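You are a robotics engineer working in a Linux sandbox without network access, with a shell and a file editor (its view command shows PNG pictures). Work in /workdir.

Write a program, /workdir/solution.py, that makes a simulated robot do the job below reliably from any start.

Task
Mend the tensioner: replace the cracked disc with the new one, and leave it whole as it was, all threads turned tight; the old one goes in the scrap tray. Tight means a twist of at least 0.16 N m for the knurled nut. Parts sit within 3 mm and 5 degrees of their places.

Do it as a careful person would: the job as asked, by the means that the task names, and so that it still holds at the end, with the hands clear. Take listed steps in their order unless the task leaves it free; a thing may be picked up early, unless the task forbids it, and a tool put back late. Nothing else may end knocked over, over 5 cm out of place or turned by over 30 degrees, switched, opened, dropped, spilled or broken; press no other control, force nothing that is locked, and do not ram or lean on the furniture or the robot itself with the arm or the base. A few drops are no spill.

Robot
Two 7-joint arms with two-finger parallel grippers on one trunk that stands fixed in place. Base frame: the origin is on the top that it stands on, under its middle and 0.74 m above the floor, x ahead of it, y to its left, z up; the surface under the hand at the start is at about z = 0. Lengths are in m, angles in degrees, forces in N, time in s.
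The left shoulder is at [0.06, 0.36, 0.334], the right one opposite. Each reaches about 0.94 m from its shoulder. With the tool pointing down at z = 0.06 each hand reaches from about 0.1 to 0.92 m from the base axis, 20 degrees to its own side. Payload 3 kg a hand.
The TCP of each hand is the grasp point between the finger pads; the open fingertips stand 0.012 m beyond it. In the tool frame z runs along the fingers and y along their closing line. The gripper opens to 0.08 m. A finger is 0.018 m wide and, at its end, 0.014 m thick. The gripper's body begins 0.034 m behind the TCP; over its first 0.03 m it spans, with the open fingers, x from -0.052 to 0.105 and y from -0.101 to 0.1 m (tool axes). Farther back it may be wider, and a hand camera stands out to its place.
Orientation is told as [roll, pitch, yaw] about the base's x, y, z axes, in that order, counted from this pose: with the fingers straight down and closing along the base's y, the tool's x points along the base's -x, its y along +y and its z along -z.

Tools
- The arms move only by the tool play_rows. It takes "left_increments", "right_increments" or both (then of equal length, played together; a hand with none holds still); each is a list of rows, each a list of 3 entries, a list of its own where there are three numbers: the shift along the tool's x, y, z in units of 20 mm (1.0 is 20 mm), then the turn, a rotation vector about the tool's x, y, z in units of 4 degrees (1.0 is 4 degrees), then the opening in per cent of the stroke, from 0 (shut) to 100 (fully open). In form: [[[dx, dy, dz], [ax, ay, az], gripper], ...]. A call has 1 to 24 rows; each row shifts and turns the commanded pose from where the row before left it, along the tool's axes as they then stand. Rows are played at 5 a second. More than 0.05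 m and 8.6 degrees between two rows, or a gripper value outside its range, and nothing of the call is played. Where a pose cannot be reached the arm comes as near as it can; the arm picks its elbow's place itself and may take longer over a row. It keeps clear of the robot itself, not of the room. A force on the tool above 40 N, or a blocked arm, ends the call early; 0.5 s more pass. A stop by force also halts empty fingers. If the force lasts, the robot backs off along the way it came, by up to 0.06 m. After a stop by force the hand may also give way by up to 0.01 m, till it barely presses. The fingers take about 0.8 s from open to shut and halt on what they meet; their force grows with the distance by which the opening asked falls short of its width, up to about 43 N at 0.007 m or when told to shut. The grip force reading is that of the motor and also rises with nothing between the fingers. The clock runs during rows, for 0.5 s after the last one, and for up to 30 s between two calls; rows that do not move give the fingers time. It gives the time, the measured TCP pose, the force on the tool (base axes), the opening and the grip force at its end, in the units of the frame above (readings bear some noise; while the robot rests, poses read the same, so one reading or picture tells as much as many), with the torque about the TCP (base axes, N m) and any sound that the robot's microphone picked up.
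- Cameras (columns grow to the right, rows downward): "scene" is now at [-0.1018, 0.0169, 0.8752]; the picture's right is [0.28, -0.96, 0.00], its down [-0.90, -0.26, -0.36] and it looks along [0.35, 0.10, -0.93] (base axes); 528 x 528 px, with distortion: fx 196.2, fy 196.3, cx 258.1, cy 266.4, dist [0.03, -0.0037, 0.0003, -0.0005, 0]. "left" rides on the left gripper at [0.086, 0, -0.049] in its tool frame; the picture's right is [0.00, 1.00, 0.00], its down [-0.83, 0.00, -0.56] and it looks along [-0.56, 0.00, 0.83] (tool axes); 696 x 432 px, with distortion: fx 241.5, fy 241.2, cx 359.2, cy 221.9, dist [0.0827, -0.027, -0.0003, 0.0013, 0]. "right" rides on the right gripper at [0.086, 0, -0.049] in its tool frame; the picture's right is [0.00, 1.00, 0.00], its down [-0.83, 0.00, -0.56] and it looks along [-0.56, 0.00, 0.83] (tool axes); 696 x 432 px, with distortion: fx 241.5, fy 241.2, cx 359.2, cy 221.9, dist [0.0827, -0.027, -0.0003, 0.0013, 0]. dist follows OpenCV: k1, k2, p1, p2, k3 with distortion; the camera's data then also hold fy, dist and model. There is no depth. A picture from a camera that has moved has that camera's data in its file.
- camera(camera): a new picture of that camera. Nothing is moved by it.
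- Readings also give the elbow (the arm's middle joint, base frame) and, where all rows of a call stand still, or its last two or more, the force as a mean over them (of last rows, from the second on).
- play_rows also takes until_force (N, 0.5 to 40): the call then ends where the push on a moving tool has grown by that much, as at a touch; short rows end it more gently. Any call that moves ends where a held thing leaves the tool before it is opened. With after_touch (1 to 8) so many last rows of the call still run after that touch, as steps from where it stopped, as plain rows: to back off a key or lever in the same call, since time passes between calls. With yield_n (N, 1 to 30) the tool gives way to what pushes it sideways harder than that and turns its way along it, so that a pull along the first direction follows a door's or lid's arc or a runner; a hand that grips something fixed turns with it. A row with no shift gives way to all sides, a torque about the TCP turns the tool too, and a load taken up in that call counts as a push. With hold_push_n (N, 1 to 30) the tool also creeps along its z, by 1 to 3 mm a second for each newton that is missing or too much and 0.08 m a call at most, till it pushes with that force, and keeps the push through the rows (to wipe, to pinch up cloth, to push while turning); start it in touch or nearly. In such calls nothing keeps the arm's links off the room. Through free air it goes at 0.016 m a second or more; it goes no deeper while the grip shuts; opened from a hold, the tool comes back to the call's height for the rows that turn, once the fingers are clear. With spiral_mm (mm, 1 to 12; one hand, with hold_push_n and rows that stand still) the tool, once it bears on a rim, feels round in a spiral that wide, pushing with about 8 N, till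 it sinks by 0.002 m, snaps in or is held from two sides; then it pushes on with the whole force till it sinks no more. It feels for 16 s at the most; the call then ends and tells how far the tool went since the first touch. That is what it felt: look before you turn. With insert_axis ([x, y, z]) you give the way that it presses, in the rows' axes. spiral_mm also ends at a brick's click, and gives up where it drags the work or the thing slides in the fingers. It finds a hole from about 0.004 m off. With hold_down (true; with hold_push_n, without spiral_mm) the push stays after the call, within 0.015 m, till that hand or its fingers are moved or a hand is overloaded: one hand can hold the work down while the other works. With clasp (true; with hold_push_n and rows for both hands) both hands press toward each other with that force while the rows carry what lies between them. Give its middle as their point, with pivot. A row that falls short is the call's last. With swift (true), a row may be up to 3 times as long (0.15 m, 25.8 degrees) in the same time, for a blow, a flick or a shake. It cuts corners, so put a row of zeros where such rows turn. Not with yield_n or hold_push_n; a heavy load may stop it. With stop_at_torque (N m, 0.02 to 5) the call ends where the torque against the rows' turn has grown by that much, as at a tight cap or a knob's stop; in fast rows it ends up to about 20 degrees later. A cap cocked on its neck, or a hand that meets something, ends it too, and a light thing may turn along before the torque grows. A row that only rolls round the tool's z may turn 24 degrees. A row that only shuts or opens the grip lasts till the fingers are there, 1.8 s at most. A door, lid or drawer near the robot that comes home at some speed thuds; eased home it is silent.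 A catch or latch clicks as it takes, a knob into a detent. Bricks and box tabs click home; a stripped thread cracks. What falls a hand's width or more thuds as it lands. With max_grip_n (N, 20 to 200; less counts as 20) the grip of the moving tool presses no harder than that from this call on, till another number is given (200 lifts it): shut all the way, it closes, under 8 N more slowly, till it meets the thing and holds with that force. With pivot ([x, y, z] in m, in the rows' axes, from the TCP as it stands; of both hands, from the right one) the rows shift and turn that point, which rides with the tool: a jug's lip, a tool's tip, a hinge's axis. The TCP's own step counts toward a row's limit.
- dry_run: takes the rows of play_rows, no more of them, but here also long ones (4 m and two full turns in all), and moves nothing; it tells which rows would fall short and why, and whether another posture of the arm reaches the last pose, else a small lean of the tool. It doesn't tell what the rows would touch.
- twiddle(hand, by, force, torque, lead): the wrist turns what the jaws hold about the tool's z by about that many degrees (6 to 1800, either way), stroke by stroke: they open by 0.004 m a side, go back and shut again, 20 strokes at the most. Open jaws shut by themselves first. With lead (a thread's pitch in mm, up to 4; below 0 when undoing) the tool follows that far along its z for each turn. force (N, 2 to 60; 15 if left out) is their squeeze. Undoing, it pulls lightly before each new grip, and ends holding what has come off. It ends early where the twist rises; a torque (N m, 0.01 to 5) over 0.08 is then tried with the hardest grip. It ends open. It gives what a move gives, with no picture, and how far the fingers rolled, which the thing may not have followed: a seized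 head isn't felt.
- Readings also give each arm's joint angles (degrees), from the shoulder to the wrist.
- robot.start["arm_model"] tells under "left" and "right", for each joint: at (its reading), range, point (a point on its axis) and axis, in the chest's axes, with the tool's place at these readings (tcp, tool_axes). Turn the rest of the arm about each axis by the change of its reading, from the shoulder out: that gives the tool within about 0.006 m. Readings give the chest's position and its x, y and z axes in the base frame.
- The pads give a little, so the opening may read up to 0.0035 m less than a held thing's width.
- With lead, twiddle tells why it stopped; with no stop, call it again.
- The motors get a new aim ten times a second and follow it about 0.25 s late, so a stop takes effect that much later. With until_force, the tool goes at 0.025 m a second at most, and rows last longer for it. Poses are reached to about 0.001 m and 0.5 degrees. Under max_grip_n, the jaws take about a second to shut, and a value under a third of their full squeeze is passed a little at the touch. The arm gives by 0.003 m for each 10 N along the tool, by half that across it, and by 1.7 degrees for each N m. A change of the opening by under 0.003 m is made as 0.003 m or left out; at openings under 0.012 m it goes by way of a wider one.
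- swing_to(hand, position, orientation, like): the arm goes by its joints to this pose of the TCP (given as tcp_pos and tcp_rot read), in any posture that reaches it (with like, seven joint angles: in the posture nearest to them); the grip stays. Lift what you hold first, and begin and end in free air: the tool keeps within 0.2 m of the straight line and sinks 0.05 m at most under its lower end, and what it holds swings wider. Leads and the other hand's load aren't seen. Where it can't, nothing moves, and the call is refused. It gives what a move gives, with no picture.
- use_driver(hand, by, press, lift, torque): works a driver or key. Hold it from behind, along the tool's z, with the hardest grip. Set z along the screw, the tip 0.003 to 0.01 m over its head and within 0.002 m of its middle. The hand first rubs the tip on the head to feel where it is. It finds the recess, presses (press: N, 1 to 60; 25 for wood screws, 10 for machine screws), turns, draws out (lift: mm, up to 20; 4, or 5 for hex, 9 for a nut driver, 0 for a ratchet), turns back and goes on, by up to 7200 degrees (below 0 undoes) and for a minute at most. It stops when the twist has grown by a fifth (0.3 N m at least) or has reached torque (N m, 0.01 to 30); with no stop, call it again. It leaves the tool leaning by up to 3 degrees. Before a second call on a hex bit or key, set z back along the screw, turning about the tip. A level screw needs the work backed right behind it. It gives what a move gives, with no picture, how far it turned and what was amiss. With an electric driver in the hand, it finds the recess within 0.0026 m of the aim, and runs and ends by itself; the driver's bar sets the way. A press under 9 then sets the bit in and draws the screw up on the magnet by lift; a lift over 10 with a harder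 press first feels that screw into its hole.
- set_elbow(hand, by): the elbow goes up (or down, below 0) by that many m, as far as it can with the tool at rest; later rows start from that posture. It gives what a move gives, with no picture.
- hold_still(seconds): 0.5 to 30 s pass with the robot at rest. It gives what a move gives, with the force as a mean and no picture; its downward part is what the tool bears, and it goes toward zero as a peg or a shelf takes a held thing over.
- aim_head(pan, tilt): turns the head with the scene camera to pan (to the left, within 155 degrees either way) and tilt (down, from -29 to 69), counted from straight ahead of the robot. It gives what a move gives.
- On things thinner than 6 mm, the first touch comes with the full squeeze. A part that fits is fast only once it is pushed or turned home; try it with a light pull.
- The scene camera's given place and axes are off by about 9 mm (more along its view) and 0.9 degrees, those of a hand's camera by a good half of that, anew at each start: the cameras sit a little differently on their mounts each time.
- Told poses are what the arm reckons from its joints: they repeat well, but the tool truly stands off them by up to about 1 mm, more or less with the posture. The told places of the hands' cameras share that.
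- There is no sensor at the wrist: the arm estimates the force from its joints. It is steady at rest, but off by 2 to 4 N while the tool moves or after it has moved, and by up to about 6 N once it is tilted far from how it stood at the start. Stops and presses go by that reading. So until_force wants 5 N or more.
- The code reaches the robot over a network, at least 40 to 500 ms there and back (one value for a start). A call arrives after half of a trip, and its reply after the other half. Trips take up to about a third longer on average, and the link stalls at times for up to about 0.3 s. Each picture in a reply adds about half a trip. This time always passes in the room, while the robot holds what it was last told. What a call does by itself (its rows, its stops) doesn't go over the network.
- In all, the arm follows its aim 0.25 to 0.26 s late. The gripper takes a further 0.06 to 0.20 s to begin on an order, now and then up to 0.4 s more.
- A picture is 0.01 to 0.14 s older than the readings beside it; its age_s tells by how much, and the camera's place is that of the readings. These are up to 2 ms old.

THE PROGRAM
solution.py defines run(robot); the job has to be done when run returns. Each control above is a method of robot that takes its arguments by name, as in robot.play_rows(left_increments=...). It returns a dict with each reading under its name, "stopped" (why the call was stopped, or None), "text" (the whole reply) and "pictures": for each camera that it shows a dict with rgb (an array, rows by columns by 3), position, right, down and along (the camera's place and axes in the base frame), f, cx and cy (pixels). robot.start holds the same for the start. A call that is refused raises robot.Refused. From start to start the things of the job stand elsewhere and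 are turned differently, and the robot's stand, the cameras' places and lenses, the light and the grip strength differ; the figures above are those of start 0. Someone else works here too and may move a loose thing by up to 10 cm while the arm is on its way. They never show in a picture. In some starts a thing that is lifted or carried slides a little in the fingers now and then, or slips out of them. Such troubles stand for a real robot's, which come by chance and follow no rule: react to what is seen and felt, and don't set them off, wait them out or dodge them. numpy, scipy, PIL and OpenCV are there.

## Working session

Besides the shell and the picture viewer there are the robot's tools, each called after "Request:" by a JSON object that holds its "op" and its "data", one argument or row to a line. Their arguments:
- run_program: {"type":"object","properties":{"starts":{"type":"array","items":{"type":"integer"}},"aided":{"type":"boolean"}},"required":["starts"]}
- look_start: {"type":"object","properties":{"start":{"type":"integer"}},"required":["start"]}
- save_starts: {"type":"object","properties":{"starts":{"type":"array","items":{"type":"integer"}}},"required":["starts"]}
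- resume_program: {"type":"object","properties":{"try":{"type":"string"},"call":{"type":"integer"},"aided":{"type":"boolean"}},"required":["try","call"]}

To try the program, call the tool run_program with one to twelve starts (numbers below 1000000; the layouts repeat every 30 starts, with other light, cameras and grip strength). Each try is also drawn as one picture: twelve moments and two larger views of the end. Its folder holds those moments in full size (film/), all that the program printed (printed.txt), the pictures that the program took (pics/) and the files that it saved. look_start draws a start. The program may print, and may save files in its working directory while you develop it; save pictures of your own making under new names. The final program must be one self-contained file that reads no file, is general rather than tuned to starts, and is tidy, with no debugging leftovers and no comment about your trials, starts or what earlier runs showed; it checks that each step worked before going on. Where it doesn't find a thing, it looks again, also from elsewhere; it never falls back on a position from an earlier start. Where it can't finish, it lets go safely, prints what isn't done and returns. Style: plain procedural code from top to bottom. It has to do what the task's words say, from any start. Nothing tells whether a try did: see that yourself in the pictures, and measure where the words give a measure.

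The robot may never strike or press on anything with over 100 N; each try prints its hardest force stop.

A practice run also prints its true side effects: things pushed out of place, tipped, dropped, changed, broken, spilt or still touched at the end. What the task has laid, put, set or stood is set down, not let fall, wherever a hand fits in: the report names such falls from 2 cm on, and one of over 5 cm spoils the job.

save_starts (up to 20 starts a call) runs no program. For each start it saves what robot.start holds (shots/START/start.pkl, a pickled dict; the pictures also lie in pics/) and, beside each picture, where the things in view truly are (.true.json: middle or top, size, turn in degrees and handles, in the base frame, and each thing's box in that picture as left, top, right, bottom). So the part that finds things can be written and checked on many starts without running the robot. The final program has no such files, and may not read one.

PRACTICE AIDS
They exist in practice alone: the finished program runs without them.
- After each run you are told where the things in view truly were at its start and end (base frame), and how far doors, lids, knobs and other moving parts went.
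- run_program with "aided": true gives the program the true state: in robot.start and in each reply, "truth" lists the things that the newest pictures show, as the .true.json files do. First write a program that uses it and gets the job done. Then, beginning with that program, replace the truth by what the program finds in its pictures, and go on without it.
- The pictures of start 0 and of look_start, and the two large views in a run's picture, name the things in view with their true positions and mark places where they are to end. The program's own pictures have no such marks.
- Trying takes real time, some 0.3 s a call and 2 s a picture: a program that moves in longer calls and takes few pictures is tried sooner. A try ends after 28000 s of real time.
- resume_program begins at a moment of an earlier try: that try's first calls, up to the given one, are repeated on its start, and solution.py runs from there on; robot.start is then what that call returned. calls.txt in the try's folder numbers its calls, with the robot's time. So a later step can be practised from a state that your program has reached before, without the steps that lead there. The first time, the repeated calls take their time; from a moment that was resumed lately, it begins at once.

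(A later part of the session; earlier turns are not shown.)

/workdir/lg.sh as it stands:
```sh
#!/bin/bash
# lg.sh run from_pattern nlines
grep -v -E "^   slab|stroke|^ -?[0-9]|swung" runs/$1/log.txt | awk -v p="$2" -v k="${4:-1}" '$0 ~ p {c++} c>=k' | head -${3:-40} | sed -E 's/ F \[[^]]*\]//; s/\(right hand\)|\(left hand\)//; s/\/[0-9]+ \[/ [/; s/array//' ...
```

Request:
{"op": "run_program", "data": {
  "starts": [2,12,20,18,3,9],
  "aided": true
}}

```text
start 2: the program ran to its end; ended at 1768 s after 1618 calls; force stops 0; side effects: none; picture: runs/029_start2/film.png
truly, at the start (base frame, m): tensioner base middle [0.309, 0.022, 0.043], turned -78.0 degrees; disc middle [0.35, -0.188, 0.014], turned -64.0 degrees; brass weight middle [0.309, 0.022, 0.064], turned -78.0 degrees; knurled nut middle [0.309, 0.022, 0.081], turned -78.0 degrees; cracked disc middle [0.309, 0.022, 0.05], turned -78.0 degrees; scrap tin top [0.289, 0.214, 0.004], turned -58.0 degrees; tensioner leaflet middle [0.588, 0.028, 0.133], turned -96.0 degrees; tensioner parts board middle [0.355, -0.189, 0.008], turned -100.0 degrees; scrap tray middle [0.289, 0.214, 0.013], turned -58.0 degrees
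truly, at the end (base frame, m): tensioner base middle [0.309, 0.029, 0.043], turned -80.0 degrees; seat plate middle [0.31, 0.029, 0.04], turned -83.0 degrees; disc middle [0.35, -0.188, 0.014], turned -64.0 degrees; brass weight middle [0.201, -0.059, 0.008], turned 113.0 degrees; knurled nut middle [0.198, 0.015, 0.008], turned 112.0 degrees; cracked disc middle [0.14, -0.015, 0.006], turned 31.0 degrees; scrap tin top [0.289, 0.214, 0.004], turned -58.0 degrees; tensioner parts board middle [0.355, -0.189, 0.008], turned -100.0 degrees; tensioner leaflet middle [0.588, 0.028, 0.133], turned -96.0 degrees; scrap tray middle [0.289, 0.214, 0.013], turned -58.0 degrees
n-onbase 86, n-edge 137, w-edge 100, w-edge 898, c-onbase 228, c-onbase 74

start 12: the program ran to its end; ended at 1123 s after 707 calls; force stops 2, the hardest at 68 N; side effects: none; picture: runs/029_start12/film.png
truly, at the start (base frame, m): tensioner base middle [0.377, 0.04, 0.043], turned -56.0 degrees; seat plate middle [0.377, 0.04, 0.039], turned -56.0 degrees; disc middle [0.345, -0.192, 0.014], turned 91.0 degrees; brass weight middle [0.377, 0.04, 0.064], turned -56.0 degrees; knurled nut middle [0.377, 0.04, 0.081], turned -56.0 degrees; cracked disc middle [0.377, 0.04, 0.05], turned -56.0 degrees; scrap tin top [0.353, 0.274, 0.004], turned -115.0 degrees; tensioner leaflet middle [0.595, -0.009, 0.133], turned -89.0 degrees; scrap tray middle [0.353, 0.274, 0.013], turned -115.0 degrees; tensioner parts board middle [0.334, -0.212, 0.008], turned -90.0 degrees
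truly, at the end (base frame, m): tensioner base middle [0.377, 0.042, 0.043], turned -55.0 degrees; seat plate middle [0.377, 0.043, 0.04], turned -53.0 degrees; disc middle [0.345, -0.192, 0.014], turned 91.0 degrees; brass weight middle [0.261, 0.03, 0.008], turned 64.0 degrees; knurled nut middle [0.403, 0.014, 0.026], turned -136.0 degrees; cracked disc middle [0.275, -0.061, 0.006], turned -42.0 degrees; scrap tin top [0.353, 0.274, 0.004], turned -115.0 degrees; tensioner leaflet middle [0.595, -0.009, 0.133], turned -89.0 degrees; tensioner parts board middle [0.334, -0.212, 0.008], turned -90.0 degrees; scrap tray middle [0.353, 0.274, 0.013], turned -115.0 degrees
n-edge 155, n-onbase, FAIL(could not take hold of the nut), w-onbase 86, w-edge 94, c-onbase 60, c-onbase 250

start 20: the program ran to its end; ended at 2058 s after 1171 calls; force stops 0; side effects: none; picture: runs/029_start20/film.png
truly, at the start (base frame, m): tensioner base middle [0.323, -0.054, 0.043], turned -131.0 degrees; disc middle [0.348, -0.215, 0.014], turned 128.0 degrees; brass weight middle [0.323, -0.054, 0.064], turned -131.0 degrees; knurled nut middle [0.323, -0.054, 0.081], turned -131.0 degrees; cracked disc middle [0.323, -0.054, 0.05], turned -131.0 degrees; scrap tin top [0.276, 0.179, 0.004], turned -109.0 degrees; tensioner leaflet middle [0.527, -0.061, 0.133], turned -89.0 degrees; tensioner parts board middle [0.258, -0.261, 0.008], turned -110.0 degrees
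truly, at the end (base frame, m): tensioner base middle [0.323, -0.054, 0.043], turned -131.0 degrees; seat plate middle [0.323, -0.054, 0.04], turned -131.0 degrees; disc middle [0.348, -0.215, 0.014], turned 128.0 degrees; brass weight middle [0.383, -0.125, 0.008], turned 175.0 degrees; knurled nut middle [0.355, -0.103, 0.012], turned -119.0 degrees; cracked disc middle [0.366, -0.029, 0.04], turned -153.0 degrees; scrap tin top [0.276, 0.179, 0.004], turned -109.0 degrees; tensioner leaflet middle [0.528, -0.061, 0.133], turned -89.0 degrees; scrap tray middle [0.276, 0.179, 0.013], turned -109.0 degrees; tensioner parts board middle [0.258, -0.261, 0.008], turned -110.0 degrees
n-onbase 61, n-edge, FAIL(could not take hold of the nut), w-edge, FAIL(could not take hold of the weight), c-onbase, FAIL(could not take hold of the cracked disc)

start 18: the program ran to its end; ended at 928 s after 732 calls; force stops 1, the hardest at 40 N; side effects: none; picture: runs/029_start18/film.png
truly, at the start (base frame, m): tensioner base middle [0.276, 0.042, 0.043], turned -113.0 degrees; disc middle [0.33, -0.214, 0.014], turned -54.0 degrees; brass weight middle [0.276, 0.042, 0.064], turned -113.0 degrees; knurled nut middle [0.276, 0.042, 0.081], turned -113.0 degrees; cracked disc middle [0.276, 0.042, 0.05], turned -113.0 degrees; scrap tin top [0.324, 0.259, 0.004], turned -82.0 degrees; tensioner leaflet middle [0.577, 0.108, 0.133], turned -97.0 degrees; scrap tray middle [0.324, 0.259, 0.013], turned -82.0 degrees; tensioner parts board middle [0.319, -0.208, 0.008], turned -114.0 degrees
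truly, at the end (base frame, m): tensioner base middle [0.276, 0.043, 0.043], turned -113.0 degrees; seat plate middle [0.276, 0.043, 0.04], turned -115.0 degrees; disc middle [0.33, -0.214, 0.014], turned -54.0 degrees; brass weight middle [0.2, 0.027, 0.008], turned -92.0 degrees; knurled nut middle [0.155, 0.03, 0.008], turned -97.0 degrees; cracked disc middle [0.155, -0.045, 0.006], turned -25.0 degrees; scrap tin top [0.324, 0.259, 0.004], turned -82.0 degrees; tensioner parts board middle [0.319, -0.208, 0.008], turned -114.0 degrees; tensioner leaflet middle [0.577, 0.108, 0.133], turned -97.0 degrees; scrap tray middle [0.324, 0.259, 0.013], turned -82.0 degrees
n-onbase 70, n-onbase 65, w-onbase 155, FAIL(the hand could not get over the place of the weight), c-edge 154, c-edge 159

start 3: the program ran to its end; ended at 1317 s after 889 calls; force stops 0; side effects: none; picture: runs/029_start3/film.png
truly, at the start (base frame, m): tensioner base middle [0.282, -0.074, 0.043], turned -115.0 degrees; disc middle [0.317, -0.306, 0.014], turned -42.0 degrees; brass weight middle [0.282, -0.074, 0.064], turned -115.0 degrees; knurled nut middle [0.282, -0.074, 0.081], turned -115.0 degrees; cracked disc middle [0.282, -0.074, 0.05], turned -115.0 degrees; scrap tin top [0.322, 0.145, 0.004], turned -83.0 degrees; tensioner leaflet middle [0.574, -0.148, 0.133], turned -103.0 degrees; tensioner parts board middle [0.322, -0.282, 0.008], turned -86.0 degrees
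truly, at the end (base frame, m): tensioner base middle [0.282, -0.074, 0.043], turned -115.0 degrees; seat plate middle [0.282, -0.074, 0.04], turned -115.0 degrees; disc middle [0.317, -0.306, 0.014], turned -42.0 degrees; brass weight middle [0.035, 0.254, 0.016], turned -48.0 degrees; knurled nut middle [0.169, -0.001, 0.008], turned 74.0 degrees; cracked disc middle [0.215, 0.06, 0.006], turned -74.0 degrees; scrap tin top [0.322, 0.145, 0.004], turned -83.0 degrees; scrap tray middle [0.322, 0.145, 0.013], turned -83.0 degrees; tensioner leaflet middle [0.574, -0.148, 0.133], turned -103.0 degrees; tensioner parts board middle [0.322, -0.282, 0.008], turned -86.0 degrees
n-edge 115, n-onbase 233, w-onbase 69, w-onbase, FAIL(could not find the weight), c-onbase 121, c-edge 71

start 9: the program ran to its end; ended at 1230 s after 2490 calls; force stops 7, the hardest at 87 N; side effects: none; picture: runs/029_start9/film.png
truly, at the start (base frame, m): tensioner base middle [0.132, -0.062, 0.043], turned -80.0 degrees; disc middle [0.258, -0.182, 0.014], turned -57.0 degrees; brass weight middle [0.132, -0.062, 0.064], turned -80.0 degrees; knurled nut middle [0.132, -0.062, 0.081], turned -80.0 degrees; cracked disc middle [0.132, -0.062, 0.05], turned -80.0 degrees; scrap tin top [0.237, 0.143, 0.004], turned -98.0 degrees; tensioner leaflet middle [0.481, 0.028, 0.133], turned -81.0 degrees; tensioner parts board middle [0.227, -0.255, 0.008], turned -87.0 degrees
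truly, at the end (base frame, m): tensioner base middle [0.135, -0.066, 0.043], turned -80.0 degrees; seat plate middle [0.135, -0.066, 0.04], turned -53.0 degrees; disc middle [0.258, -0.182, 0.014], turned -57.0 degrees; brass weight middle [0.123, -0.112, 0.026], turned -38.0 degrees; knurled nut middle [0.305, -0.061, 0.008], turned 74.0 degrees; cracked disc middle [0.051, -0.132, 0.006], turned -88.0 degrees; scrap tin top [0.237, 0.143, 0.004], turned -98.0 degrees; tensioner leaflet middle [0.481, 0.028, 0.133], turned -81.0 degrees; scrap tray middle [0.237, 0.143, 0.013], turned -98.0 degrees; tensioner parts board middle [0.227, -0.255, 0.008], turned -87.0 degrees
n-onbase 273, n-edge 160, w-onbase, FAIL(could not find the weight), c-edge, FAIL(could not find the cracked disc)
```

```bash
cd /workdir; for s in 9 12 18; do echo "=== $s"; grep -n -B3 "passed its limit\|blocked" runs/029_start$s/log.txt | sed -E 's/ F \[[^]]*\]//; s/\(the readings.*//' | cut -c1-230 | head -50; done
```

```text
=== 9
50-   find nut 22 0.81 [104.5 -33.6  18. ] 0
51-  v14 t193 [105.0, -34.0, 67.0] -70
52-   near nut 0.93 0.93 [104.7 -34.   18. ] 0 (array([104.8, -34.2,  17.8]), 0)
53:r stop t203/434 [104.1, -30.2, 46.5] [0.2, 0.2, -70.4] w 0.0 0.1 ['stops so far: 1, the hardest at 63 N', 'stopped in row 4 (right hand): the force on the tool passed its limit at 63 N 
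54:r nudging nut by [-6. 24.  0.] top 0.0340 t203/434 [104.1, -30.2, 46.5] [0.2, 0.2, -70.4] w 0.0 0.1 ['stops so far: 1, the hardest at 63 N', 'stopped in row 4 (right hand): the force on the tool passed its limit at 63 N 
--
62-   find nut 25 0.77 [103.1 -23.9  18. ] 0
63-  v17 t221 [104.0, -27.0, 68.0] -70
64-   near nut 1.00 1.00 [103.3 -24.5  18. ] 0 (array([103.3, -24.5,  18. ]), 0)
65:r stop t231/575 [103.2, -29.1, 46.8] [0.1, 0.0, -70.0] w 0.0007 0.1 ['stops so far: 2, the hardest at 63 N', 'stopped in row 4 (right hand): the force on the tool passed its limit at 41 N 
66:r nudging nut by [ -3. -25.   0.] top 0.0340 t231/575 [103.2, -29.1, 46.8] [0.1, 0.0, -70.0] w 0.0007 0.1 ['stops so far: 2, the hardest at 63 N', 'stopped in row 4 (right hand): the force on the tool passed its limit at 41 N 
--
89-   find nut 22 0.85 [105.9 -29.2  18. ] 0
90-  v23 t290 [106.0, -31.0, 68.0] -70
91-   near nut 0.97 0.97 [105.8 -29.7  18. ] 0 (array([105.9, -29.7,  18. ]), 1)
92:r stop t300/712 [103.5, -27.2, 47.9] [0.0, 0.1, -70.1] w 0.0 0.0 ['stops so far: 3, the hardest at 63 N', 'stopped in row 4 (right hand): the force on the tool passed its limit at 58 N 
93:r nudging nut by [-12.  22.   0.] top 0.0340 t300/712 [103.5, -27.2, 47.9] [0.0, 0.1, -70.1] w 0.0 0.0 ['stops so far: 3, the hardest at 63 N', 'stopped in row 4 (right hand): the force on the tool passed its limit at 58 N 
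94:r stop t300/714 [103.8, -27.3, 46.9] [0.0, -0.1, -70.2] w 0.0 0.1 ['stops so far: 4, the hardest at 63 N', 'stopped in row 1 (right hand): the force on the tool passed its limit at 42 N 
--
108-   near nut 0.91 0.90 [105.6 -30.2  18. ] 0 (array([105.7, -30.5,  17.7]), 1)
109-r stop t350/850 [109.8, -30.8, 46.7] [0.1, 0.0, -70.0] w 0.0 34.3 ['stops so far: 4, the hardest at 63 N', 'stopped in row 4 (right hand): touch']
110-r nudging nut by [25.  3.  0.] top 0.0340 t350/850 [109.8, -30.8, 46.7] [0.1, 0.0, -70.0] w 0.0 34.3 ['stops so far: 4, the hardest at 63 N', 'stopped in row 4 (right hand): touch']
111:r stop t351/857 [110.0, -30.5, 47.2] [0.1, 0.1, -70.0] w 0.0 0.1 ['stops so far: 5, the hardest at 63 N', 'stopped in row 2 (right hand): the force on the tool passed its limit at 59 N 
112:r nudged t351/857 [110.0, -30.5, 47.2] [0.1, 0.1, -70.0] w 0.0 0.1 ['stops so far: 5, the hardest at 63 N', 'stopped in row 2 (right hand): the force on the tool passed its limit at 59 N 
--
118-   find nut 23 0.76 [105.4 -30.   18. ] 0
119-  v30 t364 [105.0, -31.0, 67.0] -70
120-   near nut 0.98 0.98 [105.9 -30.7  18. ] 0 (array([106. , -31.1,  17.7]), 1)
121:r stop t374/889 [108.6, -29.5, 46.6] [-0.1, -0.2, -69.9] w 0.0 0.0 ['stops so far: 6, the hardest at 63 N', 'stopped in row 4 (right hand): the force on the tool passed its limit at 40 N 
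122:r nudging nut by [25.  3.  0.] top 0.0340 t374/889 [108.6, -29.5, 46.6] [-0.1, -0.2, -69.9] w 0.0 0.0 ['stops so far: 6, the hardest at 63 N', 'stopped in row 4 (right hand): the force on the tool passed its limit at 40 N 
123-r nudged t377/906 [132.6, -26.7, 46.5] [-0.1, 0.0, -69.8] w 0.0004 1.0 ['stops so far: 6, the hardest at 63 N']
124:r stop t379/914 [133.5, -27.9, 46.8] [0.1, -0.3, -69.8] w 0.0 0.1 ['stops so far: 7, the hardest at 87 N', 'stopped in row 1 (right hand): the force on the tool passed its limit at 87 N 
=== 12
64-l closed on nut t262/528 [348.6, 13.6, 300.3] [-90.1, 45.0, -0.1] w 0.0264 43.5 
65-r swung [-28.2 -24.6  -0.8 141.4  -0.3  63.2 -29.1] t271/548 [419.9, -559.8, 349.7] [0.0, -0.1, 0.3] w 0.0363 0.0 
66-l hover nut clear 1.00 t278/569 [244.4, 30.2, 124.8] [0.0, 0.0, 0.0] w 0.0264 43.4 
67:l stop t284/583 [243.8, 30.7, 16.3] [0.1, 0.0, 0.0] w 0.0264 43.8 ['stops so far: 1, the hardest at 68 N', 'stopped in row 7 (left hand): the force on the tool passed its limit at 68 N 
68:l set down nut t284/583 [243.8, 30.7, 16.3] [0.1, 0.0, 0.0] w 0.0264 43.8 ['stops so far: 1, the hardest at 68 N', 'stopped in row 7 (left hand): the force on the tool passed its limit at 68 N 
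--
336-   find cracked disc 23 0.91 [450.5  56.6   0. ] 0
337-  v81 t1008 [450.0, 56.0, 65.0] 0
338-   near cracked disc 0.82 0.82 [450.6  56.5   0. ] 0 (array([453.3,  56.8,  -4.4]), 1)
339:r stop t1020/1627 [450.9, 59.2, 25.8] [0.1, 20.2, 0.0] w 0.0 0.0 ['stops so far: 2, the hardest at 68 N', 'stopped in row 12 (right hand): the force on the tool passed its limit at 40 N 
340:r nudging cracked disc by [ 0. 25.  0.] top 0.0110 t1020/1627 [450.9, 59.2, 25.8] [0.1, 20.2, 0.0] w 0.0 0.0 ['stops so far: 2, the hardest at 68 N', 'stopped in row 12 (right hand): the force on the tool passed its limit at 4
=== 18
122-   find weight 26 0.94 [155. -45.   0.] 0
123-r stop t404/751 [154.7, -44.8, 76.3] [0.1, -14.9, 20.0] w 0.0426 0.1 ["right hand out of reach, approached as far as the arm can: row 1 (row 1: the arm would meet the robot's body; short by 0.024 m and"]
124-r stop t405/752 [154.7, -44.8, 76.3] [0.1, -14.9, 20.0] w 0.0426 0.1 ["right hand out of reach, approached as far as the arm can: row 1 (row 1: the arm would meet the robot's body; short by 0.024 m and"]
125:r stop t418/772 [153.7, -46.0, 89.7] [-2.1, -11.6, 93.0] w 0.0426 0.0 ['stops so far: 1', "stopped in row 12 (right hand): the arm was blocked (arm near the robot's body)"]
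--
131-r closed on weight t445/812 [155.3, -44.4, 18.5] [0.1, -15.8, 39.9] w 0.0333 45.6 ['stops so far: 1']
132-r stop t447/815 [154.9, -44.8, 61.2] [0.1, -15.8, 39.8] w 0.0333 45.0 ["right hand out of reach, approached as far as the arm can: row 4 (row 4: the arm would meet the robot's body; short by 0.011 m and", 'stops so far: 1']
133-r stop t453/825 [155.3, -44.6, 102.0] [0.0, -15.3, 72.4] w 0.0333 44.7 ["right hand out of reach, approached as far as the arm can: row 5 (row 5: the arm would meet the robot's body; short by 0.005 m and", 'stops so far: 1']
134:r stop t457/830 [155.5, -44.8, 101.8] [0.0, -15.2, 72.4] w 0.0333 44.6 ['stops so far: 2', "stopped in row 2 (right hand): the arm was blocked (arm near the robot's body)"]
--
229-  v48 t789 [324.0, 15.0, 57.0] 157
230-   askew cracked disc ['0.97/35', '0.96/32', '0.96/35']
231-   near cracked disc 0.97 0.39 [317.9  17.7   0. ] 0 (array([321. ,  16.6,  13.9]), 35)
232:r stop t798/1292 [323.6, 15.3, 41.9] [0.0, -0.3, 157.4] w 0.0578 0.0 ['stops so far: 3, the hardest at 40 N', 'stopped in row 6 (right hand): the force on the tool passed its limit at 40 N 
```

```bash
cd /workdir && ./lg.sh 029_start12 "EPISODE nut onbase" 60 | grep -v "^   askew" | sed -E "s/'stops so far[^']*',? ?//"
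```

```text
EPISODE nut onbase [402.  13.  18.]
r hover nut clear -0.14 t338 [403.2, 11.4, 125.1] [-0.2, 20.1, -70.1] w 0.0365 0.1 []
      TRUE knurled nut [0.404, 0.012, 0.026] 0
  v20 t339 [403.0, 12.0, 125.0] -70
   find nut 20 0.79 [403.4  12.7  18. ] 0
  v21 t344 [403.0, 12.0, 68.0] -70
   near nut 0.71 0.70 [403.7  12.4  18. ] 0 (([404.4,  10.7,  15.5]), 1)
r stop t352 [404.9, 15.4, 65.0] [-0.3, 20.2, -70.0] w 0.0 33.5 ['stopped in row 22 : touch']
r nudging nut by [13. 22.  0.] top 0.0340 t352 [404.9, 15.4, 65.0] [-0.3, 20.2, -70.0] w 0.0 33.5 ['stopped in row 22 : touch']
r hover nut clear -0.17 t356 [404.1, 11.9, 125.4] [0.3, 19.9, -69.8] w 0.037 0.1 []
  v22 t357 [404.0, 12.0, 125.0] -70
   find nut 18 0.83 [403.7  12.7  18. ] 0
  v23 t361 [403.0, 13.0, 67.0] -70
   near nut 0.70 0.70 [403.5  12.4  18. ] 0 (([404.4,  10.7,  15.5]), 1)
r stop t370 [405.4, 14.9, 65.0] [0.2, 19.9, -69.9] w 0.0 33.7 ['stopped in row 22 : touch']
r nudging nut by [13. 22.  0.] top 0.0340 t370 [405.4, 14.9, 65.0] [0.2, 19.9, -69.9] w 0.0 33.7 ['stopped in row 22 : touch']
r hover nut clear -0.17 t373 [403.6, 12.6, 124.4] [-0.2, 20.0, -70.0] w 0.037 0.1 []
      TRUE brass weight [0.377, 0.041, 0.064] 0
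      TRUE cracked disc [0.377, 0.041, 0.05] 0
  v24 t374 [404.0, 13.0, 124.0] -70
   find nut 22 0.83 [403.5  12.5  18. ] 0
  v25 t379 [403.0, 13.0, 68.0] -70
   near nut 0.75 0.72 [403.6  12.3  18. ] 0 (([404.3,  10.5,  15.3]), 1)
r stop t388 [405.5, 15.2, 64.8] [-0.3, 20.1, -70.0] w 0.0 34.4 ['stopped in row 22 : touch']
r nudging nut by [13. 22.  0.] top 0.0340 t388 [405.5, 15.2, 64.8] [-0.3, 20.1, -70.0] w 0.0 34.4 ['stopped in row 22 : touch']
r hover nut clear -0.17 t392 [403.1, 12.5, 124.7] [0.3, 19.9, -69.8] w 0.037 0.1 []
  v26 t393 [403.0, 12.0, 125.0] -70
   find nut 20 0.79 [403.4  12.8  18. ] 0
  v27 t398 [403.0, 13.0, 68.0] -70
   near nut 0.74 0.71 [403.7  12.3  18. ] 0 (([404.1,  11.2,  16.3]), 1)
r stop t406 [404.9, 15.5, 65.1] [0.2, 19.9, -69.8] w 0.0 33.9 ['stopped in row 22 : touch']
r nudging nut by [13. 22.  0.] top 0.0340 t406 [404.9, 15.5, 65.1] [0.2, 19.9, -69.8] w 0.0 33.9 ['stopped in row 22 : touch']
r hover nut clear -0.17 t410 [403.7, 12.2, 125.1] [-0.1, 20.0, -70.3] w 0.037 0.0 []
  v28 t411 [404.0, 12.0, 125.0] -70
   find nut 21 0.85 [403.3  12.8  18. ] 0
  v29 t415 [403.0, 13.0, 67.0] -70
   near nut 0.74 0.71 [403.5  12.4  18. ] 0 (([403.9,  11.5,  16.5]), 0)
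r stop t424 [405.0, 15.3, 64.7] [0.0, 20.0, -70.2] w 0.0 33.9 ['stopped in row 22 : touch']
r nudging nut by [13. 22.  0.] top 0.0340 t424 [405.0, 15.3, 64.7] [0.0, 20.0, -70.2] w 0.0 33.9 ['stopped in row 22 : touch']
r hover nut clear -0.17 t427 [403.5, 12.7, 125.0] [0.0, 19.9, -70.3] w 0.037 0.0 []
  v30 t429 [404.0, 13.0, 125.0] -70
   find nut 22 0.85 [403.2  12.7  18. ] 0
  v31 t433 [403.0, 12.0, 68.0] -70
   near nut 0.73 0.71 [403.8  12.4  18. ] 0 (([404.5,  11. ,  15.7]), 1)
r stop t442 [405.7, 15.4, 65.0] [0.0, 19.9, -70.2] w 0.0 33.7 ['stopped in row 22 : touch']
r nudging nut by [13. 22.  0.] top 0.0340 t442 [405.7, 15.4, 65.0] [0.0, 19.9, -70.2] w 0.0 33.7 ['stopped in row 22 : touch']
r hover nut clear -0.17 t445 [403.3, 12.6, 124.5] [0.2, 20.2, -69.8] w 0.037 0.1 []
  v32 t446 [404.0, 13.0, 125.0] -70
   find nut 19 0.81 [403.3  12.7  18. ] 0
  v33 t451 [403.0, 13.0, 67.0] -70
   near nut 0.74 0.73 [403.8  12.3  18. ] 0 (([404.3,  10.5,  15.6]), 1)
r stop t460 [405.4, 15.5, 65.1] [0.1, 20.2, -69.8] w 0.0 34.4 ['stopped in row 22 : touch']
r nudging nut by [13. 22.  0.] top 0.0340 t460 [405.4, 15.5, 65.1] [0.1, 20.2, -69.8] w 0.0 34.4 ['stopped in row 22 : touch']
r hover nut clear -0.17 t463 [403.1, 12.3, 125.1] [0.2, 20.1, -69.8] w 0.037 0.1 []
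  v34 t464 [403.0, 12.0, 125.0] -70
   find nut 20 0.83 [403.2  12.8  18. ] 0
  v35 t469 [403.0, 12.0, 67.0] -70
   near nut 0.74 0.72 [403.6  12.3  18. ] 0 (([404.6,  10.2,  14.9]), 2)
r stop t477 [405.1, 14.8, 64.7] [0.1, 20.1, -69.9] w 0.0 34.0 ['stopped in row 22 : touch']
r nudging nut by [13. 22.  0.] top 0.0340 t477 [405.1, 14.8, 64.7] [0.1, 20.1, -69.9] w 0.0 34.0 ['stopped in row 22 : touch']
```

```bash
cd /workdir && grep -H "passed its limit" runs/*/log.txt | grep -v " nudg" | sed -E "s/runs\///; s/\/log.txt//; s/ F \[[^]]*\]//; s/'stops so far[^']*',? ?//; s/\(the readings.*//; s/\((left|right) hand\): the force on the tool passed its//; s/\/[0-9]+ \[/ [/" | cut -c1-170; grep -h -c "set down" runs/*/log.txt | paste -sd+ | bc; ls runs | wc -l
```

```text
019_start0:r stop t149 [275.4, 137.3, 83.4] [-1.2, -1.6, 2.4] w 0.0556 0.1 ['stopped in row 8  limit at 49 N 
019_start6:r closed on weight t247 [102.0, -46.5, 16.5] [0.2, -0.3, 0.2] w 0.0327 26.2 ['stopped  limit at 40 N 
024_start6:l twiddled t1252 [209.3, 87.0, 84.7] [0.5, 0.2, 37.2] w 0.0298 1.4 ['stopped: the force on the tool passed its limit at 64 N 
026_start5:r stop t343 [288.5, 28.2, 23.4] [-0.1, 0.2, 0.0] w 0.0456 0.0 ['stopped in row 9  limit at 40 N 
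028_start18:r stop t800 [173.0, 49.2, 45.8] [0.4, 0.1, 81.8] w 0.0455 0.1 ['stopped in row 4  limit at 40 N 
029_start12:l stop t284 [243.8, 30.7, 16.3] [0.1, 0.0, 0.0] w 0.0264 43.8 ['stopped in row 7  limit at 68 N 
029_start12:l set down nut t284 [243.8, 30.7, 16.3] [0.1, 0.0, 0.0] w 0.0264 43.8 ['stopped in row 7  limit at 68 N 
029_start12:r stop t1020 [450.9, 59.2, 25.8] [0.1, 20.2, 0.0] w 0.0 0.0 ['stopped in row 12  limit at 40 N 
029_start18:r stop t798 [323.6, 15.3, 41.9] [0.0, -0.3, 157.4] w 0.0578 0.0 ['stopped in row 6  limit at 40 N 
029_start9:r stop t203 [104.1, -30.2, 46.5] [0.2, 0.2, -70.4] w 0.0 0.1 ['stopped in row 4  limit at 63 N 
029_start9:r stop t231 [103.2, -29.1, 46.8] [0.1, 0.0, -70.0] w 0.0007 0.1 ['stopped in row 4  limit at 41 N 
029_start9:r stop t300 [103.5, -27.2, 47.9] [0.0, 0.1, -70.1] w 0.0 0.0 ['stopped in row 4  limit at 58 N 
029_start9:r stop t300 [103.8, -27.3, 46.9] [0.0, -0.1, -70.2] w 0.0 0.1 ['stopped in row 1  limit at 42 N 
029_start9:r stop t351 [110.0, -30.5, 47.2] [0.1, 0.1, -70.0] w 0.0 0.1 ['stopped in row 2  limit at 59 N 
029_start9:r stop t374 [108.6, -29.5, 46.6] [-0.1, -0.2, -69.9] w 0.0 0.0 ['stopped in row 4  limit at 40 N 
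029_start9:r stop t379 [133.5, -27.9, 46.8] [0.1, -0.3, -69.8] w 0.0 0.1 ['stopped in row 1  limit at 87 N 
88bash: bc: command not found
```

```bash
cd /workdir && sed -n 44,80p runs/029_start12/log.txt | sed -E "s/'stops so far[^']*',? ?//" | cut -c1-200; grep -n "" runs/029_start12/calls.txt | awk -F'[ :]+' '{print}' | grep -E " 28[0-9]\.[0-9]" | cut -c1-250 | head
```

```text
   post nut 0.77 [377.6  40.7] None bare 0.77 home 0.55
r hover nut clear 1.00 t170/379 [394.1, 104.8, 125.2] [-0.1, -0.3, 20.0] w 0.0271 37.8 F [-0.7, -0.8, -1.8] 
EPISODE nut edge [394. 105.   0.]
r hover nut clear -0.38 t184/397 [395.1, 104.4, 125.6] [-0.1, 0.1, -90.0] w 0.0372 0.0 F [-0.2, 0.5, -1.0] 
  v13 t185 [395.0, 105.0, 126.0] -90
   find nut 14 0.75 [413.5 140.2  16. ] 180
   askew nut ['0.63/82', '0.62/71', '0.60/71']
  v14 t201 [279.0, -0.0, 350.0] 0
   slab base 0.76 [0.372 0.04  2.182]
   slab board 0.89 [ 0.33  -0.212  1.571]
   slab tray 0.67 [0.35  0.27  1.134]
r hover nut clear -0.02 t213/433 [413.4, 140.4, 125.1] [0.1, 0.1, -90.2] w 0.0799 0.1 F [1.9, -1.1, -1.1] 
  v15 t214 [414.0, 141.0, 125.0] -90
   find nut 16 0.68 [413.2 140.5  16. ] 180
   askew nut ['0.73/32', '0.73/25', '0.73/24']
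  v16 t223 [414.0, 140.0, 50.0] -90
   near nut 0.80 0.76 [413.2 139.5  16. ] 180 (array([413.2, 140.7,  17.3]), 179)
r closed on nut t231/461 [413.3, 139.7, 14.6] [0.1, 0.2, -90.2] w 0.0264 43.2 F [-1.8, 1.2, -2.1] 
r swung [ 54.8 -20.7   1.5 137.9   0.5  62.8  56. ] t247/497 [299.7, 0.6, 350.1] [0.0, -0.1, 0.0] w 0.0264 43.1 F [-0.3, -0.7, -1.4] 
r offers t252/508 [350.9, -0.1, 299.6] [90.1, -45.3, -0.1] w 0.0264 43.3 F [1.6, -1.0, -1.6] 
l closed on nut t262/528 [348.6, 13.6, 300.3] [-90.1, 45.0, -0.1] w 0.0264 43.5 F [2.3, -4.3, -1.9] 
r swung [-28.2 -24.6  -0.8 141.4  -0.3  63.2 -29.1] t271/548 [419.9, -559.8, 349.7] [0.0, -0.1, 0.3] w 0.0363 0.0 F [-0.8, 0.2, -0.8] 
l hover nut clear 1.00 t278/569 [244.4, 30.2, 124.8] [0.0, 0.0, 0.0] w 0.0264 43.4 F [0.1, -1.3, 0.5] 
l stop t284/583 [243.8, 30.7, 16.3] [0.1, 0.0, 0.0] w 0.0264 43.8 F [-0.8, -2.2, 0.8] ['stopped in row 7 (left hand): the force on the tool passed its limit at 68 N (the readings are from after the st
l set down nut t284/583 [243.8, 30.7, 16.3] [0.1, 0.0, 0.0] w 0.0264 43.8 F [-0.8, -2.2, 0.8] ['stopped in row 7 (left hand): the force on the tool passed its limit at 68 N (the readings are from afte
      TRUE knurled nut [0.245, 0.031, 0.008] 0
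  v17 t287 [244.0, 31.0, 74.0] 0
   find nut 13 0.86 [245.3  31.1   0. ] 0
l swung [-2.880e+01 -2.460e+01 -4.000e-01  1.413e+02 -1.000e-01  6.330e+01
 -2.910e+01] t296/598 [419.5, 560.6, 349.9] [0.0, 0.0, 0.0] w 0.0365 0.0 F [-0.9, -2.4, 0.1] []
r swung [ 54.6 -20.8   1.6 138.    0.8  62.6  55.6] t302/602 [299.9, 0.5, 350.1] [0.3, 0.0, 0.1] w 0.0363 0.1 F [-1.3, -1.3, -1.6] []
r hover nut clear 1.00 t304/604 [245.4, 29.5, 124.6] [-0.3, 0.1, 0.1] w 0.0363 0.1 F [0.5, -0.2, 0.1] []
  v18 t305 [245.0, 30.0, 125.0] 0
   find nut 19 0.88 [244.7  31.3   0. ] 0
  v19 t310 [245.0, 30.0, 49.0] 0
   near nut 0.94 0.87 [245.2  31.2   0. ] 0 (array([246. ,  31.3,  -1.1]), 1)
r closed on nut t318/618 [245.3, 30.8, 14.4] [-0.2, 0.1, 0.1] w 0.0266 43.5 F [-0.5, 0.4, -0.1] []
129:129 280.0 s play_rows
130:130 281.9 s play_rows
131:131 283.7 s play_rows
132:132 284.9 s play_rows
133:133 286.1 s play_rows
134:134 287.4 s hold_still
135:135 287.5 s camera
136:136 288.9 s play_rows
137:137 289.9 s play_rows
```

```bash
cd /workdir && F() { grep -v "^   askew" | sed -E "s/'stops so far[^']*',? ?//; s/ w 0\.[0-9]+ [0-9.]+//" | grep -v "^  v[0-9]"; }; ./lg.sh 029_start20 "EPISODE nut edge" 60 | F | head -40; echo ....; ./lg.sh 029_start20 "EPISODE weight edge" 60 | F | head -30; echo ....; ./lg.sh 029_start20 "EPISODE cracked disc onbase" 60 | F | head -30
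```

```text
EPISODE nut edge [357. -93.   0.]
r hover nut clear -0.55 t240 [358.1, -93.2, 125.4] [0.0, -16.1, 90.0] 
      TRUE knurled nut [0.361, -0.097, 0.013] 57
   find nut 20 0.55 None False
   near nut 0.98 0.44 [361.8 -94.5   0. ] 0 (([355.5, -92.2,   9.5]), 59)
r hover nut clear -0.83 t261 [361.4, -96.5, 125.0] [0.0, 20.0, -39.8] 
   near nut 0.81 0.59 [362.4 -98.4   0. ] 0 (([354.7, -92.4,   7.1]), 65)
r stop t280 [362.7, -98.7, 40.1] [-0.1, 20.0, -39.9] ['stopped in row 6 : touch']
r nudging nut by [ 20. -15.   0.] top 0.0208 t280 [362.7, -98.7, 40.1] [-0.1, 20.0, -39.9] ['stopped in row 6 : touch']
r hover nut clear -0.69 t288 [361.3, -96.4, 125.1] [0.1, -0.1, 100.2] 
      TRUE knurled nut [0.361, -0.097, 0.013] 55
   find nut 19 0.67 [366.2 -99.2   0. ] 0
   near nut 0.98 0.57 [361.6 -95.3   0. ] 0 (([355.6, -92.4,   8.3]), 55)
r hover nut clear -0.77 t310 [361.5, -96.8, 124.5] [0.0, 20.1, -38.9] 
   near nut 0.90 0.63 [362.8 -98.8  16. ] 180 (([355.7, -92.5,   7.8]), 56)
r stop t329 [364.1, -98.2, 39.4] [0.0, 20.1, -38.7] ['stopped in row 7 : touch']
r nudging nut by [ 20. -15.   0.] top 0.0244 t329 [364.1, -98.2, 39.4] [0.0, 20.1, -38.7] ['stopped in row 7 : touch']
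r nudged t332 [383.4, -113.8, 37.7] [0.0, 20.1, -38.7] 
r hover nut clear -0.66 t336 [380.3, -111.8, 125.3] [0.1, 20.0, -9.9] 
      TRUE knurled nut [0.361, -0.097, 0.012] 47
   find nut 22 0.64 [364.1 -98.3   0. ] 0
r hover nut clear -0.72 t347 [361.9, -96.0, 125.1] [-0.4, 0.0, 100.3] 
   find nut 18 0.66 [365.7 -98.9   0. ] 0
   near nut 0.97 0.55 [361.7 -95.6   0. ] 0 (([356. , -93.2,   6.9]), 48)
r hover nut clear -0.77 t369 [361.3, -96.8, 124.9] [-0.4, 19.9, -36.9] 
   near nut 0.96 0.62 [364.1 -99.4   0. ] 0 (([355.6, -92.5,   8.2]), 49)
r stop t387 [363.1, -97.6, 37.7] [-0.3, 19.9, -36.7] ['stopped in row 8 : touch']
r nudging nut by [ 20. -15.   0.] top 0.0268 t387 [363.1, -97.6, 37.7] [-0.3, 19.9, -36.7] ['stopped in row 8 : touch']
r nudged t390 [382.8, -112.8, 35.2] [-0.3, 19.9, -36.7] 
r hover nut clear -0.64 t395 [379.4, -111.8, 124.3] [0.2, 20.0, -9.7] 
      TRUE knurled nut [0.36, -0.098, 0.012] 42
   find nut 28 0.55 None False
r hover nut clear -0.70 t406 [360.8, -96.8, 124.2] [-0.1, -0.1, 100.2] 
   find nut 22 0.72 [364.1 -99.5   0. ] 0
....
EPISODE weight edge [396. -53.   0.]
r hover weight clear -0.76 t925 [396.0, -52.3, 125.2] [0.1, 20.2, -179.9] 
      TRUE brass weight [0.413, -0.07, 0.008] 180
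   find weight 26 0.90 [413.4 -69.9   0. ] 0
r hover weight clear -1.04 t934 [413.5, -69.7, 124.4] [-0.1, 0.0, 9.9] 
   find weight 31 1.00 [412.9 -69.9   0. ] 0
   near weight 0.97 0.96 [413.1 -69.7   0. ] 0 (([ 4.131e+02, -6.980e+01,  1.000e-01]), 1)
r stop t952 [411.3, -71.8, 28.2] [-0.1, 0.0, 10.0] ['stopped in row 10 : touch']
r nudging weight by [-15. -20.   0.] top 0.0160 t952 [411.3, -71.8, 28.2] [-0.1, 0.0, 10.0] ['stopped in row 10 : touch']
r nudged t955 [397.3, -91.4, 28.0] [0.0, -0.1, 10.1] 
r hover weight clear -0.92 t959 [397.8, -90.8, 124.6] [0.2, 0.0, -20.1] 
      TRUE brass weight [0.399, -0.09, 0.008] 180
   find weight 25 0.97 [398.9 -89.6   0. ] 0
   near weight 0.97 0.97 [399.  -89.5   0. ] 0 (([399.3, -89.6,  -0.4]), 0)
r stop t977 [397.8, -91.2, 30.8] [0.4, 0.5, -19.7] ['stopped in row 10 : touch']
r nudging weight by [-10. -23.   0.] top 0.0160 t977 [397.8, -91.2, 30.8] [0.4, 0.5, -19.7] ['stopped in row 10 : touch']
r nudged t980 [388.3, -115.3, 28.5] [0.0, 0.2, -20.2] 
r hover weight clear -0.52 t985 [389.1, -113.3, 124.5] [-0.3, 20.0, -0.4] 
   find weight 23 1.00 [398.7 -89.3   0. ] 0
r hover weight clear -0.93 t997 [398.3, -89.4, 125.3] [-0.1, 0.0, -9.8] 
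   find weight 27 0.99 [399.  -89.3   0. ] 0
   near weight 0.93 0.91 [399.2 -89.4   0. ] 0 (([ 3.994e+02, -8.940e+01, -3.000e-01]), 0)
r stop t1015 [398.2, -91.9, 28.0] [-0.1, 0.0, -9.8] ['stopped in row 11 : touch']
r nudging weight by [-13. -22.   0.] top 0.0160 t1015 [398.2, -91.9, 28.0] [-0.1, 0.0, -9.8] ['stopped in row 11 : touch']
r nudged t1019 [385.5, -112.8, 27.9] [0.0, -0.1, -9.9] 
r hover weight clear -0.43 t1023 [385.5, -111.5, 125.3] [0.0, 19.9, 0.1] 
      TRUE brass weight [0.387, -0.11, 0.008] 180
      TRUE knurled nut [0.355, -0.103, 0.012] 43
   find weight 22 0.93 [ 386.7 -110.2    0. ] 0
   near weight 0.87 0.87 [ 386.7 -110.2    0. ] 0 (([ 386.8, -110.3,   -0.7]), 1)
....
EPISODE cracked disc onbase [366. -27.  18.]
r hover cracked disc clear -0.26 t1275 [365.8, -26.8, 124.8] [0.3, 20.3, -9.9] 
      TRUE cracked disc [0.366, -0.029, 0.04] 60
   find cracked disc 25 0.55 None False
   near cracked disc 0.96 0.39 [371.9 -27.9  18. ] 0 (([366.1, -23.6,  37.5]), 60)
r hover cracked disc clear -0.64 t1294 [366.7, -28.5, 125.3] [0.1, 0.1, 91.2] 
   near cracked disc 0.81 0.40 [366.3 -21.8  18. ] 0 (([365.5, -20.7,  30. ]), 30)
   find cracked disc 4 0.55 None False
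   changes [[382.0, -124.0], [372.0, -24.0], [352.0, -50.0]]
r hover cracked disc clear -0.56 t1317 [382.0, -123.8, 125.7] [-0.3, 0.1, 29.9] 
   find cracked disc 28 0.55 None False
   find cracked disc 6 0.55 None False
   changes [[382.0, -124.0], [364.0, -114.0], [372.0, -24.0], [352.0, -50.0]]
r hover cracked disc clear -0.57 t1336 [363.9, -112.8, 124.1] [0.0, 0.0, 69.9] 
   find cracked disc 27 0.55 None False
   find cracked disc 3 0.55 None False
   changes [[382.0, -124.0], [364.0, -116.0], [370.0, -24.0]]
   find cracked disc 33 0.55 None False
   changes []
   find cracked disc 25 0.55 None False
   changes []
   find cracked disc 29 0.55 None False
   changes []
r hover cracked disc clear 1.00 t1373 [322.4, -54.7, 125.6] [-0.1, -0.1, 0.1] 
   post cracked disc 0.78 [323.1 -53.1] None bare 0.78 home 0.53
   find cracked disc 6 0.55 None False
   changes [[382.0, -124.0], [364.0, -112.0], [372.0, -24.0]]
r hover cracked disc clear -0.56 t1386 [382.1, -124.2, 124.8] [-0.2, 0.0, 29.9] 
   find cracked disc 27 0.55 None False
   find cracked disc 4 0.55 None False
```

```bash
cd /workdir && F() { grep -v "^   askew" | sed -E "s/'stops so far[^']*',? ?//; s/ w 0\.[0-9]+ [0-9.]+//" | grep -v "^  v[0-9]"; }; ./lg.sh 029_start9 "EPISODE weight onbase" 60 | F | head -24; echo ....; ./lg.sh 029_start9 "EPISODE cracked disc edge" 60 | F | head -24; echo ....; sed -n 112,140p runs/029_start18/log.txt | sed -E 's/ F \[[^]]*\]//' | F | cut -c1-220
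```

```text
EPISODE weight onbase [ 96. -91.  18.]
l hover weight clear -0.23 t655 [95.8, -91.7, 124.3] [0.1, 20.2, -129.9] []
      TRUE brass weight [0.095, -0.092, 0.026] 0
   find weight 14 0.55 None False
   near weight 0.71 0.64 [ 95.6 -91.1  18. ] 0 (([ 95.1, -91.4,  17.4]), 1)
l stop t675 [98.6, -92.8, 49.1] [0.1, 20.0, -130.0] ['stopped in row 4 : touch']
l nudging weight by [ 22. -13.   0.] top 0.0340 t675 [98.6, -92.8, 49.1] [0.1, 20.0, -130.0] ['stopped in row 4 : touch
l nudged t678 [119.3, -104.0, 48.9] [0.1, 19.9, -130.1] []
l hover weight clear -0.02 t686 [116.9, -102.6, 124.7] [0.1, -16.0, 99.9] []
      TRUE brass weight [0.109, -0.1, 0.026] 0
   find weight 25 0.64 [109.4 -99.4  18. ] 0
l hover weight clear -0.07 t693 [109.2, -98.3, 124.8] [0.2, -16.0, 89.8] []
   find weight 27 0.78 [109.2 -99.4  18. ] 0
   near weight 0.89 0.90 [109.1 -99.   18. ] 0 (([109.2, -99.4,  18.2]), 1)
l stop t702 [109.4, -99.5, 65.2] [0.1, -16.0, 90.0] ['stopped in row 3 : touch']
l stop t712 [111.8, -100.2, 48.7] [0.0, -16.0, 90.0] ['stopped in row 4 : touch']
l nudging weight by [ 20. -15.   0.] top 0.0340 t712 [111.8, -100.2, 48.7] [0.0, -16.0, 90.0] ['stopped in row 4 : touc
l nudged t715 [127.6, -112.8, 48.7] [0.0, -16.0, 89.9] []
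l stop t716 [130.7, -115.4, 81.4] [0.0, -15.9, 90.0] ['left hand out of reach, approached as far as the arm can: row 2 (row 2: the arm would meet the other arm
l stop t718 [131.0, -114.6, 81.4] [0.1, -16.0, 90.0] ['left hand out of reach, approached as far as the arm can: row 1 (row 1: the arm would meet the other a
l stop t718 [131.0, -114.6, 81.4] [0.1, -16.0, 90.0] ['left hand out of reach, approached as far as the arm can: row 1 (row 1: the arm would meet the other a
l hover weight clear 0.14 t720 [129.6, -114.4, 125.2] [-0.4, -16.0, 120.3] []
      TRUE brass weight [0.123, -0.112, 0.026] 0
      TRUE cracked disc [0.135, -0.065, 0.051] 0
....
EPISODE cracked disc edge [ 91. -97.   0.]
l hover cracked disc clear -1.13 t1023 [90.6, -97.3, 124.8] [-0.1, 20.2, 29.9] []
      TRUE cracked disc [0.051, -0.132, 0.006] 180
   find cracked disc 21 1.00 [  51.4 -132.     0. ] 0
   find cracked disc 4 0.55 None False
   changes [[118.0, -116.0], [52.0, -128.0], [108.0, -64.0], [116.0, -6.0]]
l hover cracked disc clear -0.12 t1058 [119.0, -116.5, 124.3] [0.3, 20.1, -59.7] []
   find cracked disc 19 0.91 [  50.7 -131.5    0. ] 0
   find cracked disc 5 0.55 None False
   changes [[118.0, -116.0], [52.0, -130.0], [112.0, -64.0]]
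l hover cracked disc clear -0.12 t1092 [118.5, -116.8, 124.6] [-0.1, 20.2, -59.8] []
   find cracked disc 23 0.89 [  50.8 -131.6    0. ] 0
  5.640e+01] t1119 [300.3, -0.2, 350.4] [0.2, -0.2, 0.2] []
   find cracked disc 7 0.55 None False
   changes [[118.0, -116.0], [112.0, -64.0], [52.0, -130.0], [116.0, -8.0]]
l hover cracked disc clear 0.02 t1133 [117.7, -115.7, 124.5] [0.1, -15.9, 120.0] []
   find cracked disc 21 0.96 [  50.4 -131.2    0. ] 0
   find cracked disc 5 0.55 None False
   changes [[118.0, -116.0], [110.0, -64.0], [52.0, -128.0], [116.0, -6.0]]
l hover cracked disc clear -0.10 t1172 [117.7, -116.3, 125.5] [-0.1, 20.1, -60.0] []
   find cracked disc 17 0.89 [  50.9 -131.7    0. ] 0
   find cracked disc 4 0.55 None False
   changes [[118.0, -116.0], [110.0, -64.0], [52.0, -130.0], [116.0, -8.0]]
l stop t1210 [118.0, -116.0, 246.0] [-0.3, -15.8, 120.5] ['left hand out of reach, approached as far as the arm can: row 2 (row 2: the arm would meet the oth
....
   find weight 16 0.71 [268.5   1.   18. ] 0
   near weight 0.74 0.70 [268.4   1.   18. ] 0 (array([269.5,   2.2,  17. ]), 1)
r closed on weight t383/715 [268.2, 1.2, 36.9] [-0.1, -16.2, 50.1] 
r hover weight clear 0.81 t390/729 [155.9, -46.1, 125.3] [0.3, -15.0, 20.0] 
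r stop t397/743 [154.8, -45.4, 19.1] [0.1, -14.9, 20.0] ['stopped in row 14 (right hand): touch']
r set down weight t397/743 [154.8, -45.4, 19.1] [0.1, -14.9, 20.0] ['stopped in row 14 (right hand): touch']
      TRUE brass weight [0.155, -0.045, 0.008] 0
   find weight 26 0.94 [155. -45.   0.] 0
r stop t404/751 [154.7, -44.8, 76.3] [0.1, -14.9, 20.0] ["right hand out of reach, approached as far as the arm can: row 1 (row 1: the arm would meet the robot's body; short by 0.024 m and"]
r stop t405/752 [154.7, -44.8, 76.3] [0.1, -14.9, 20.0] ["right hand out of reach, approached as far as the arm can: row 1 (row 1: the arm would meet the robot's body; short by 0.024 m and"]
r stop t418/772 [153.7, -46.0, 89.7] [-2.1, -11.6, 93.0] ["stopped in row 12 (right hand): the arm was blocked (arm near the robot's body)"]
r hover weight clear 0.75 t425/788 [155.1, -44.4, 125.6] [0.0, -15.9, 39.9] []
   find weight 28 0.93 [154.7 -45.4   0. ] 0
   near weight 0.96 0.93 [154.8 -45.    0. ] 0 (array([155.2, -44.7,  -0.3]), 0)
r closed on weight t445/812 [155.3, -44.4, 18.5] [0.1, -15.8, 39.9] []
r stop t447/815 [154.9, -44.8, 61.2] [0.1, -15.8, 39.8] ["right hand out of reach, approached as far as the arm can: row 4 (row 4: the arm would meet the robot's body; short by 0.011 m and", ]
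r stop t453/825 [155.3, -44.6, 102.0] [0.0, -15.3, 72.4] ["right hand out of reach, approached as far as the arm can: row 5 (row 5: the arm would meet the robot's body; short by 0.005 m and", ]
r stop t457/830 [155.5, -44.8, 101.8] [0.0, -15.2, 72.4] ["stopped in row 2 (right hand): the arm was blocked (arm near the robot's body)"]
r hover weight clear 0.81 t462/835 [155.3, -45.0, 125.3] [0.0, -15.1, 109.9] []
r stop t468/845 [155.1, -44.7, 18.5] [0.0, -15.1, 110.0] ['stopped in row 14 (right hand): touch']
r set down weight t468/845 [155.1, -44.7, 18.5] [0.0, -15.1, 110.0] ['stopped in row 14 (right hand): touch']
      TRUE brass weight [0.155, -0.046, 0.008] 0
   find weight 22 0.97 [155.1 -45.4   0. ] 0
```

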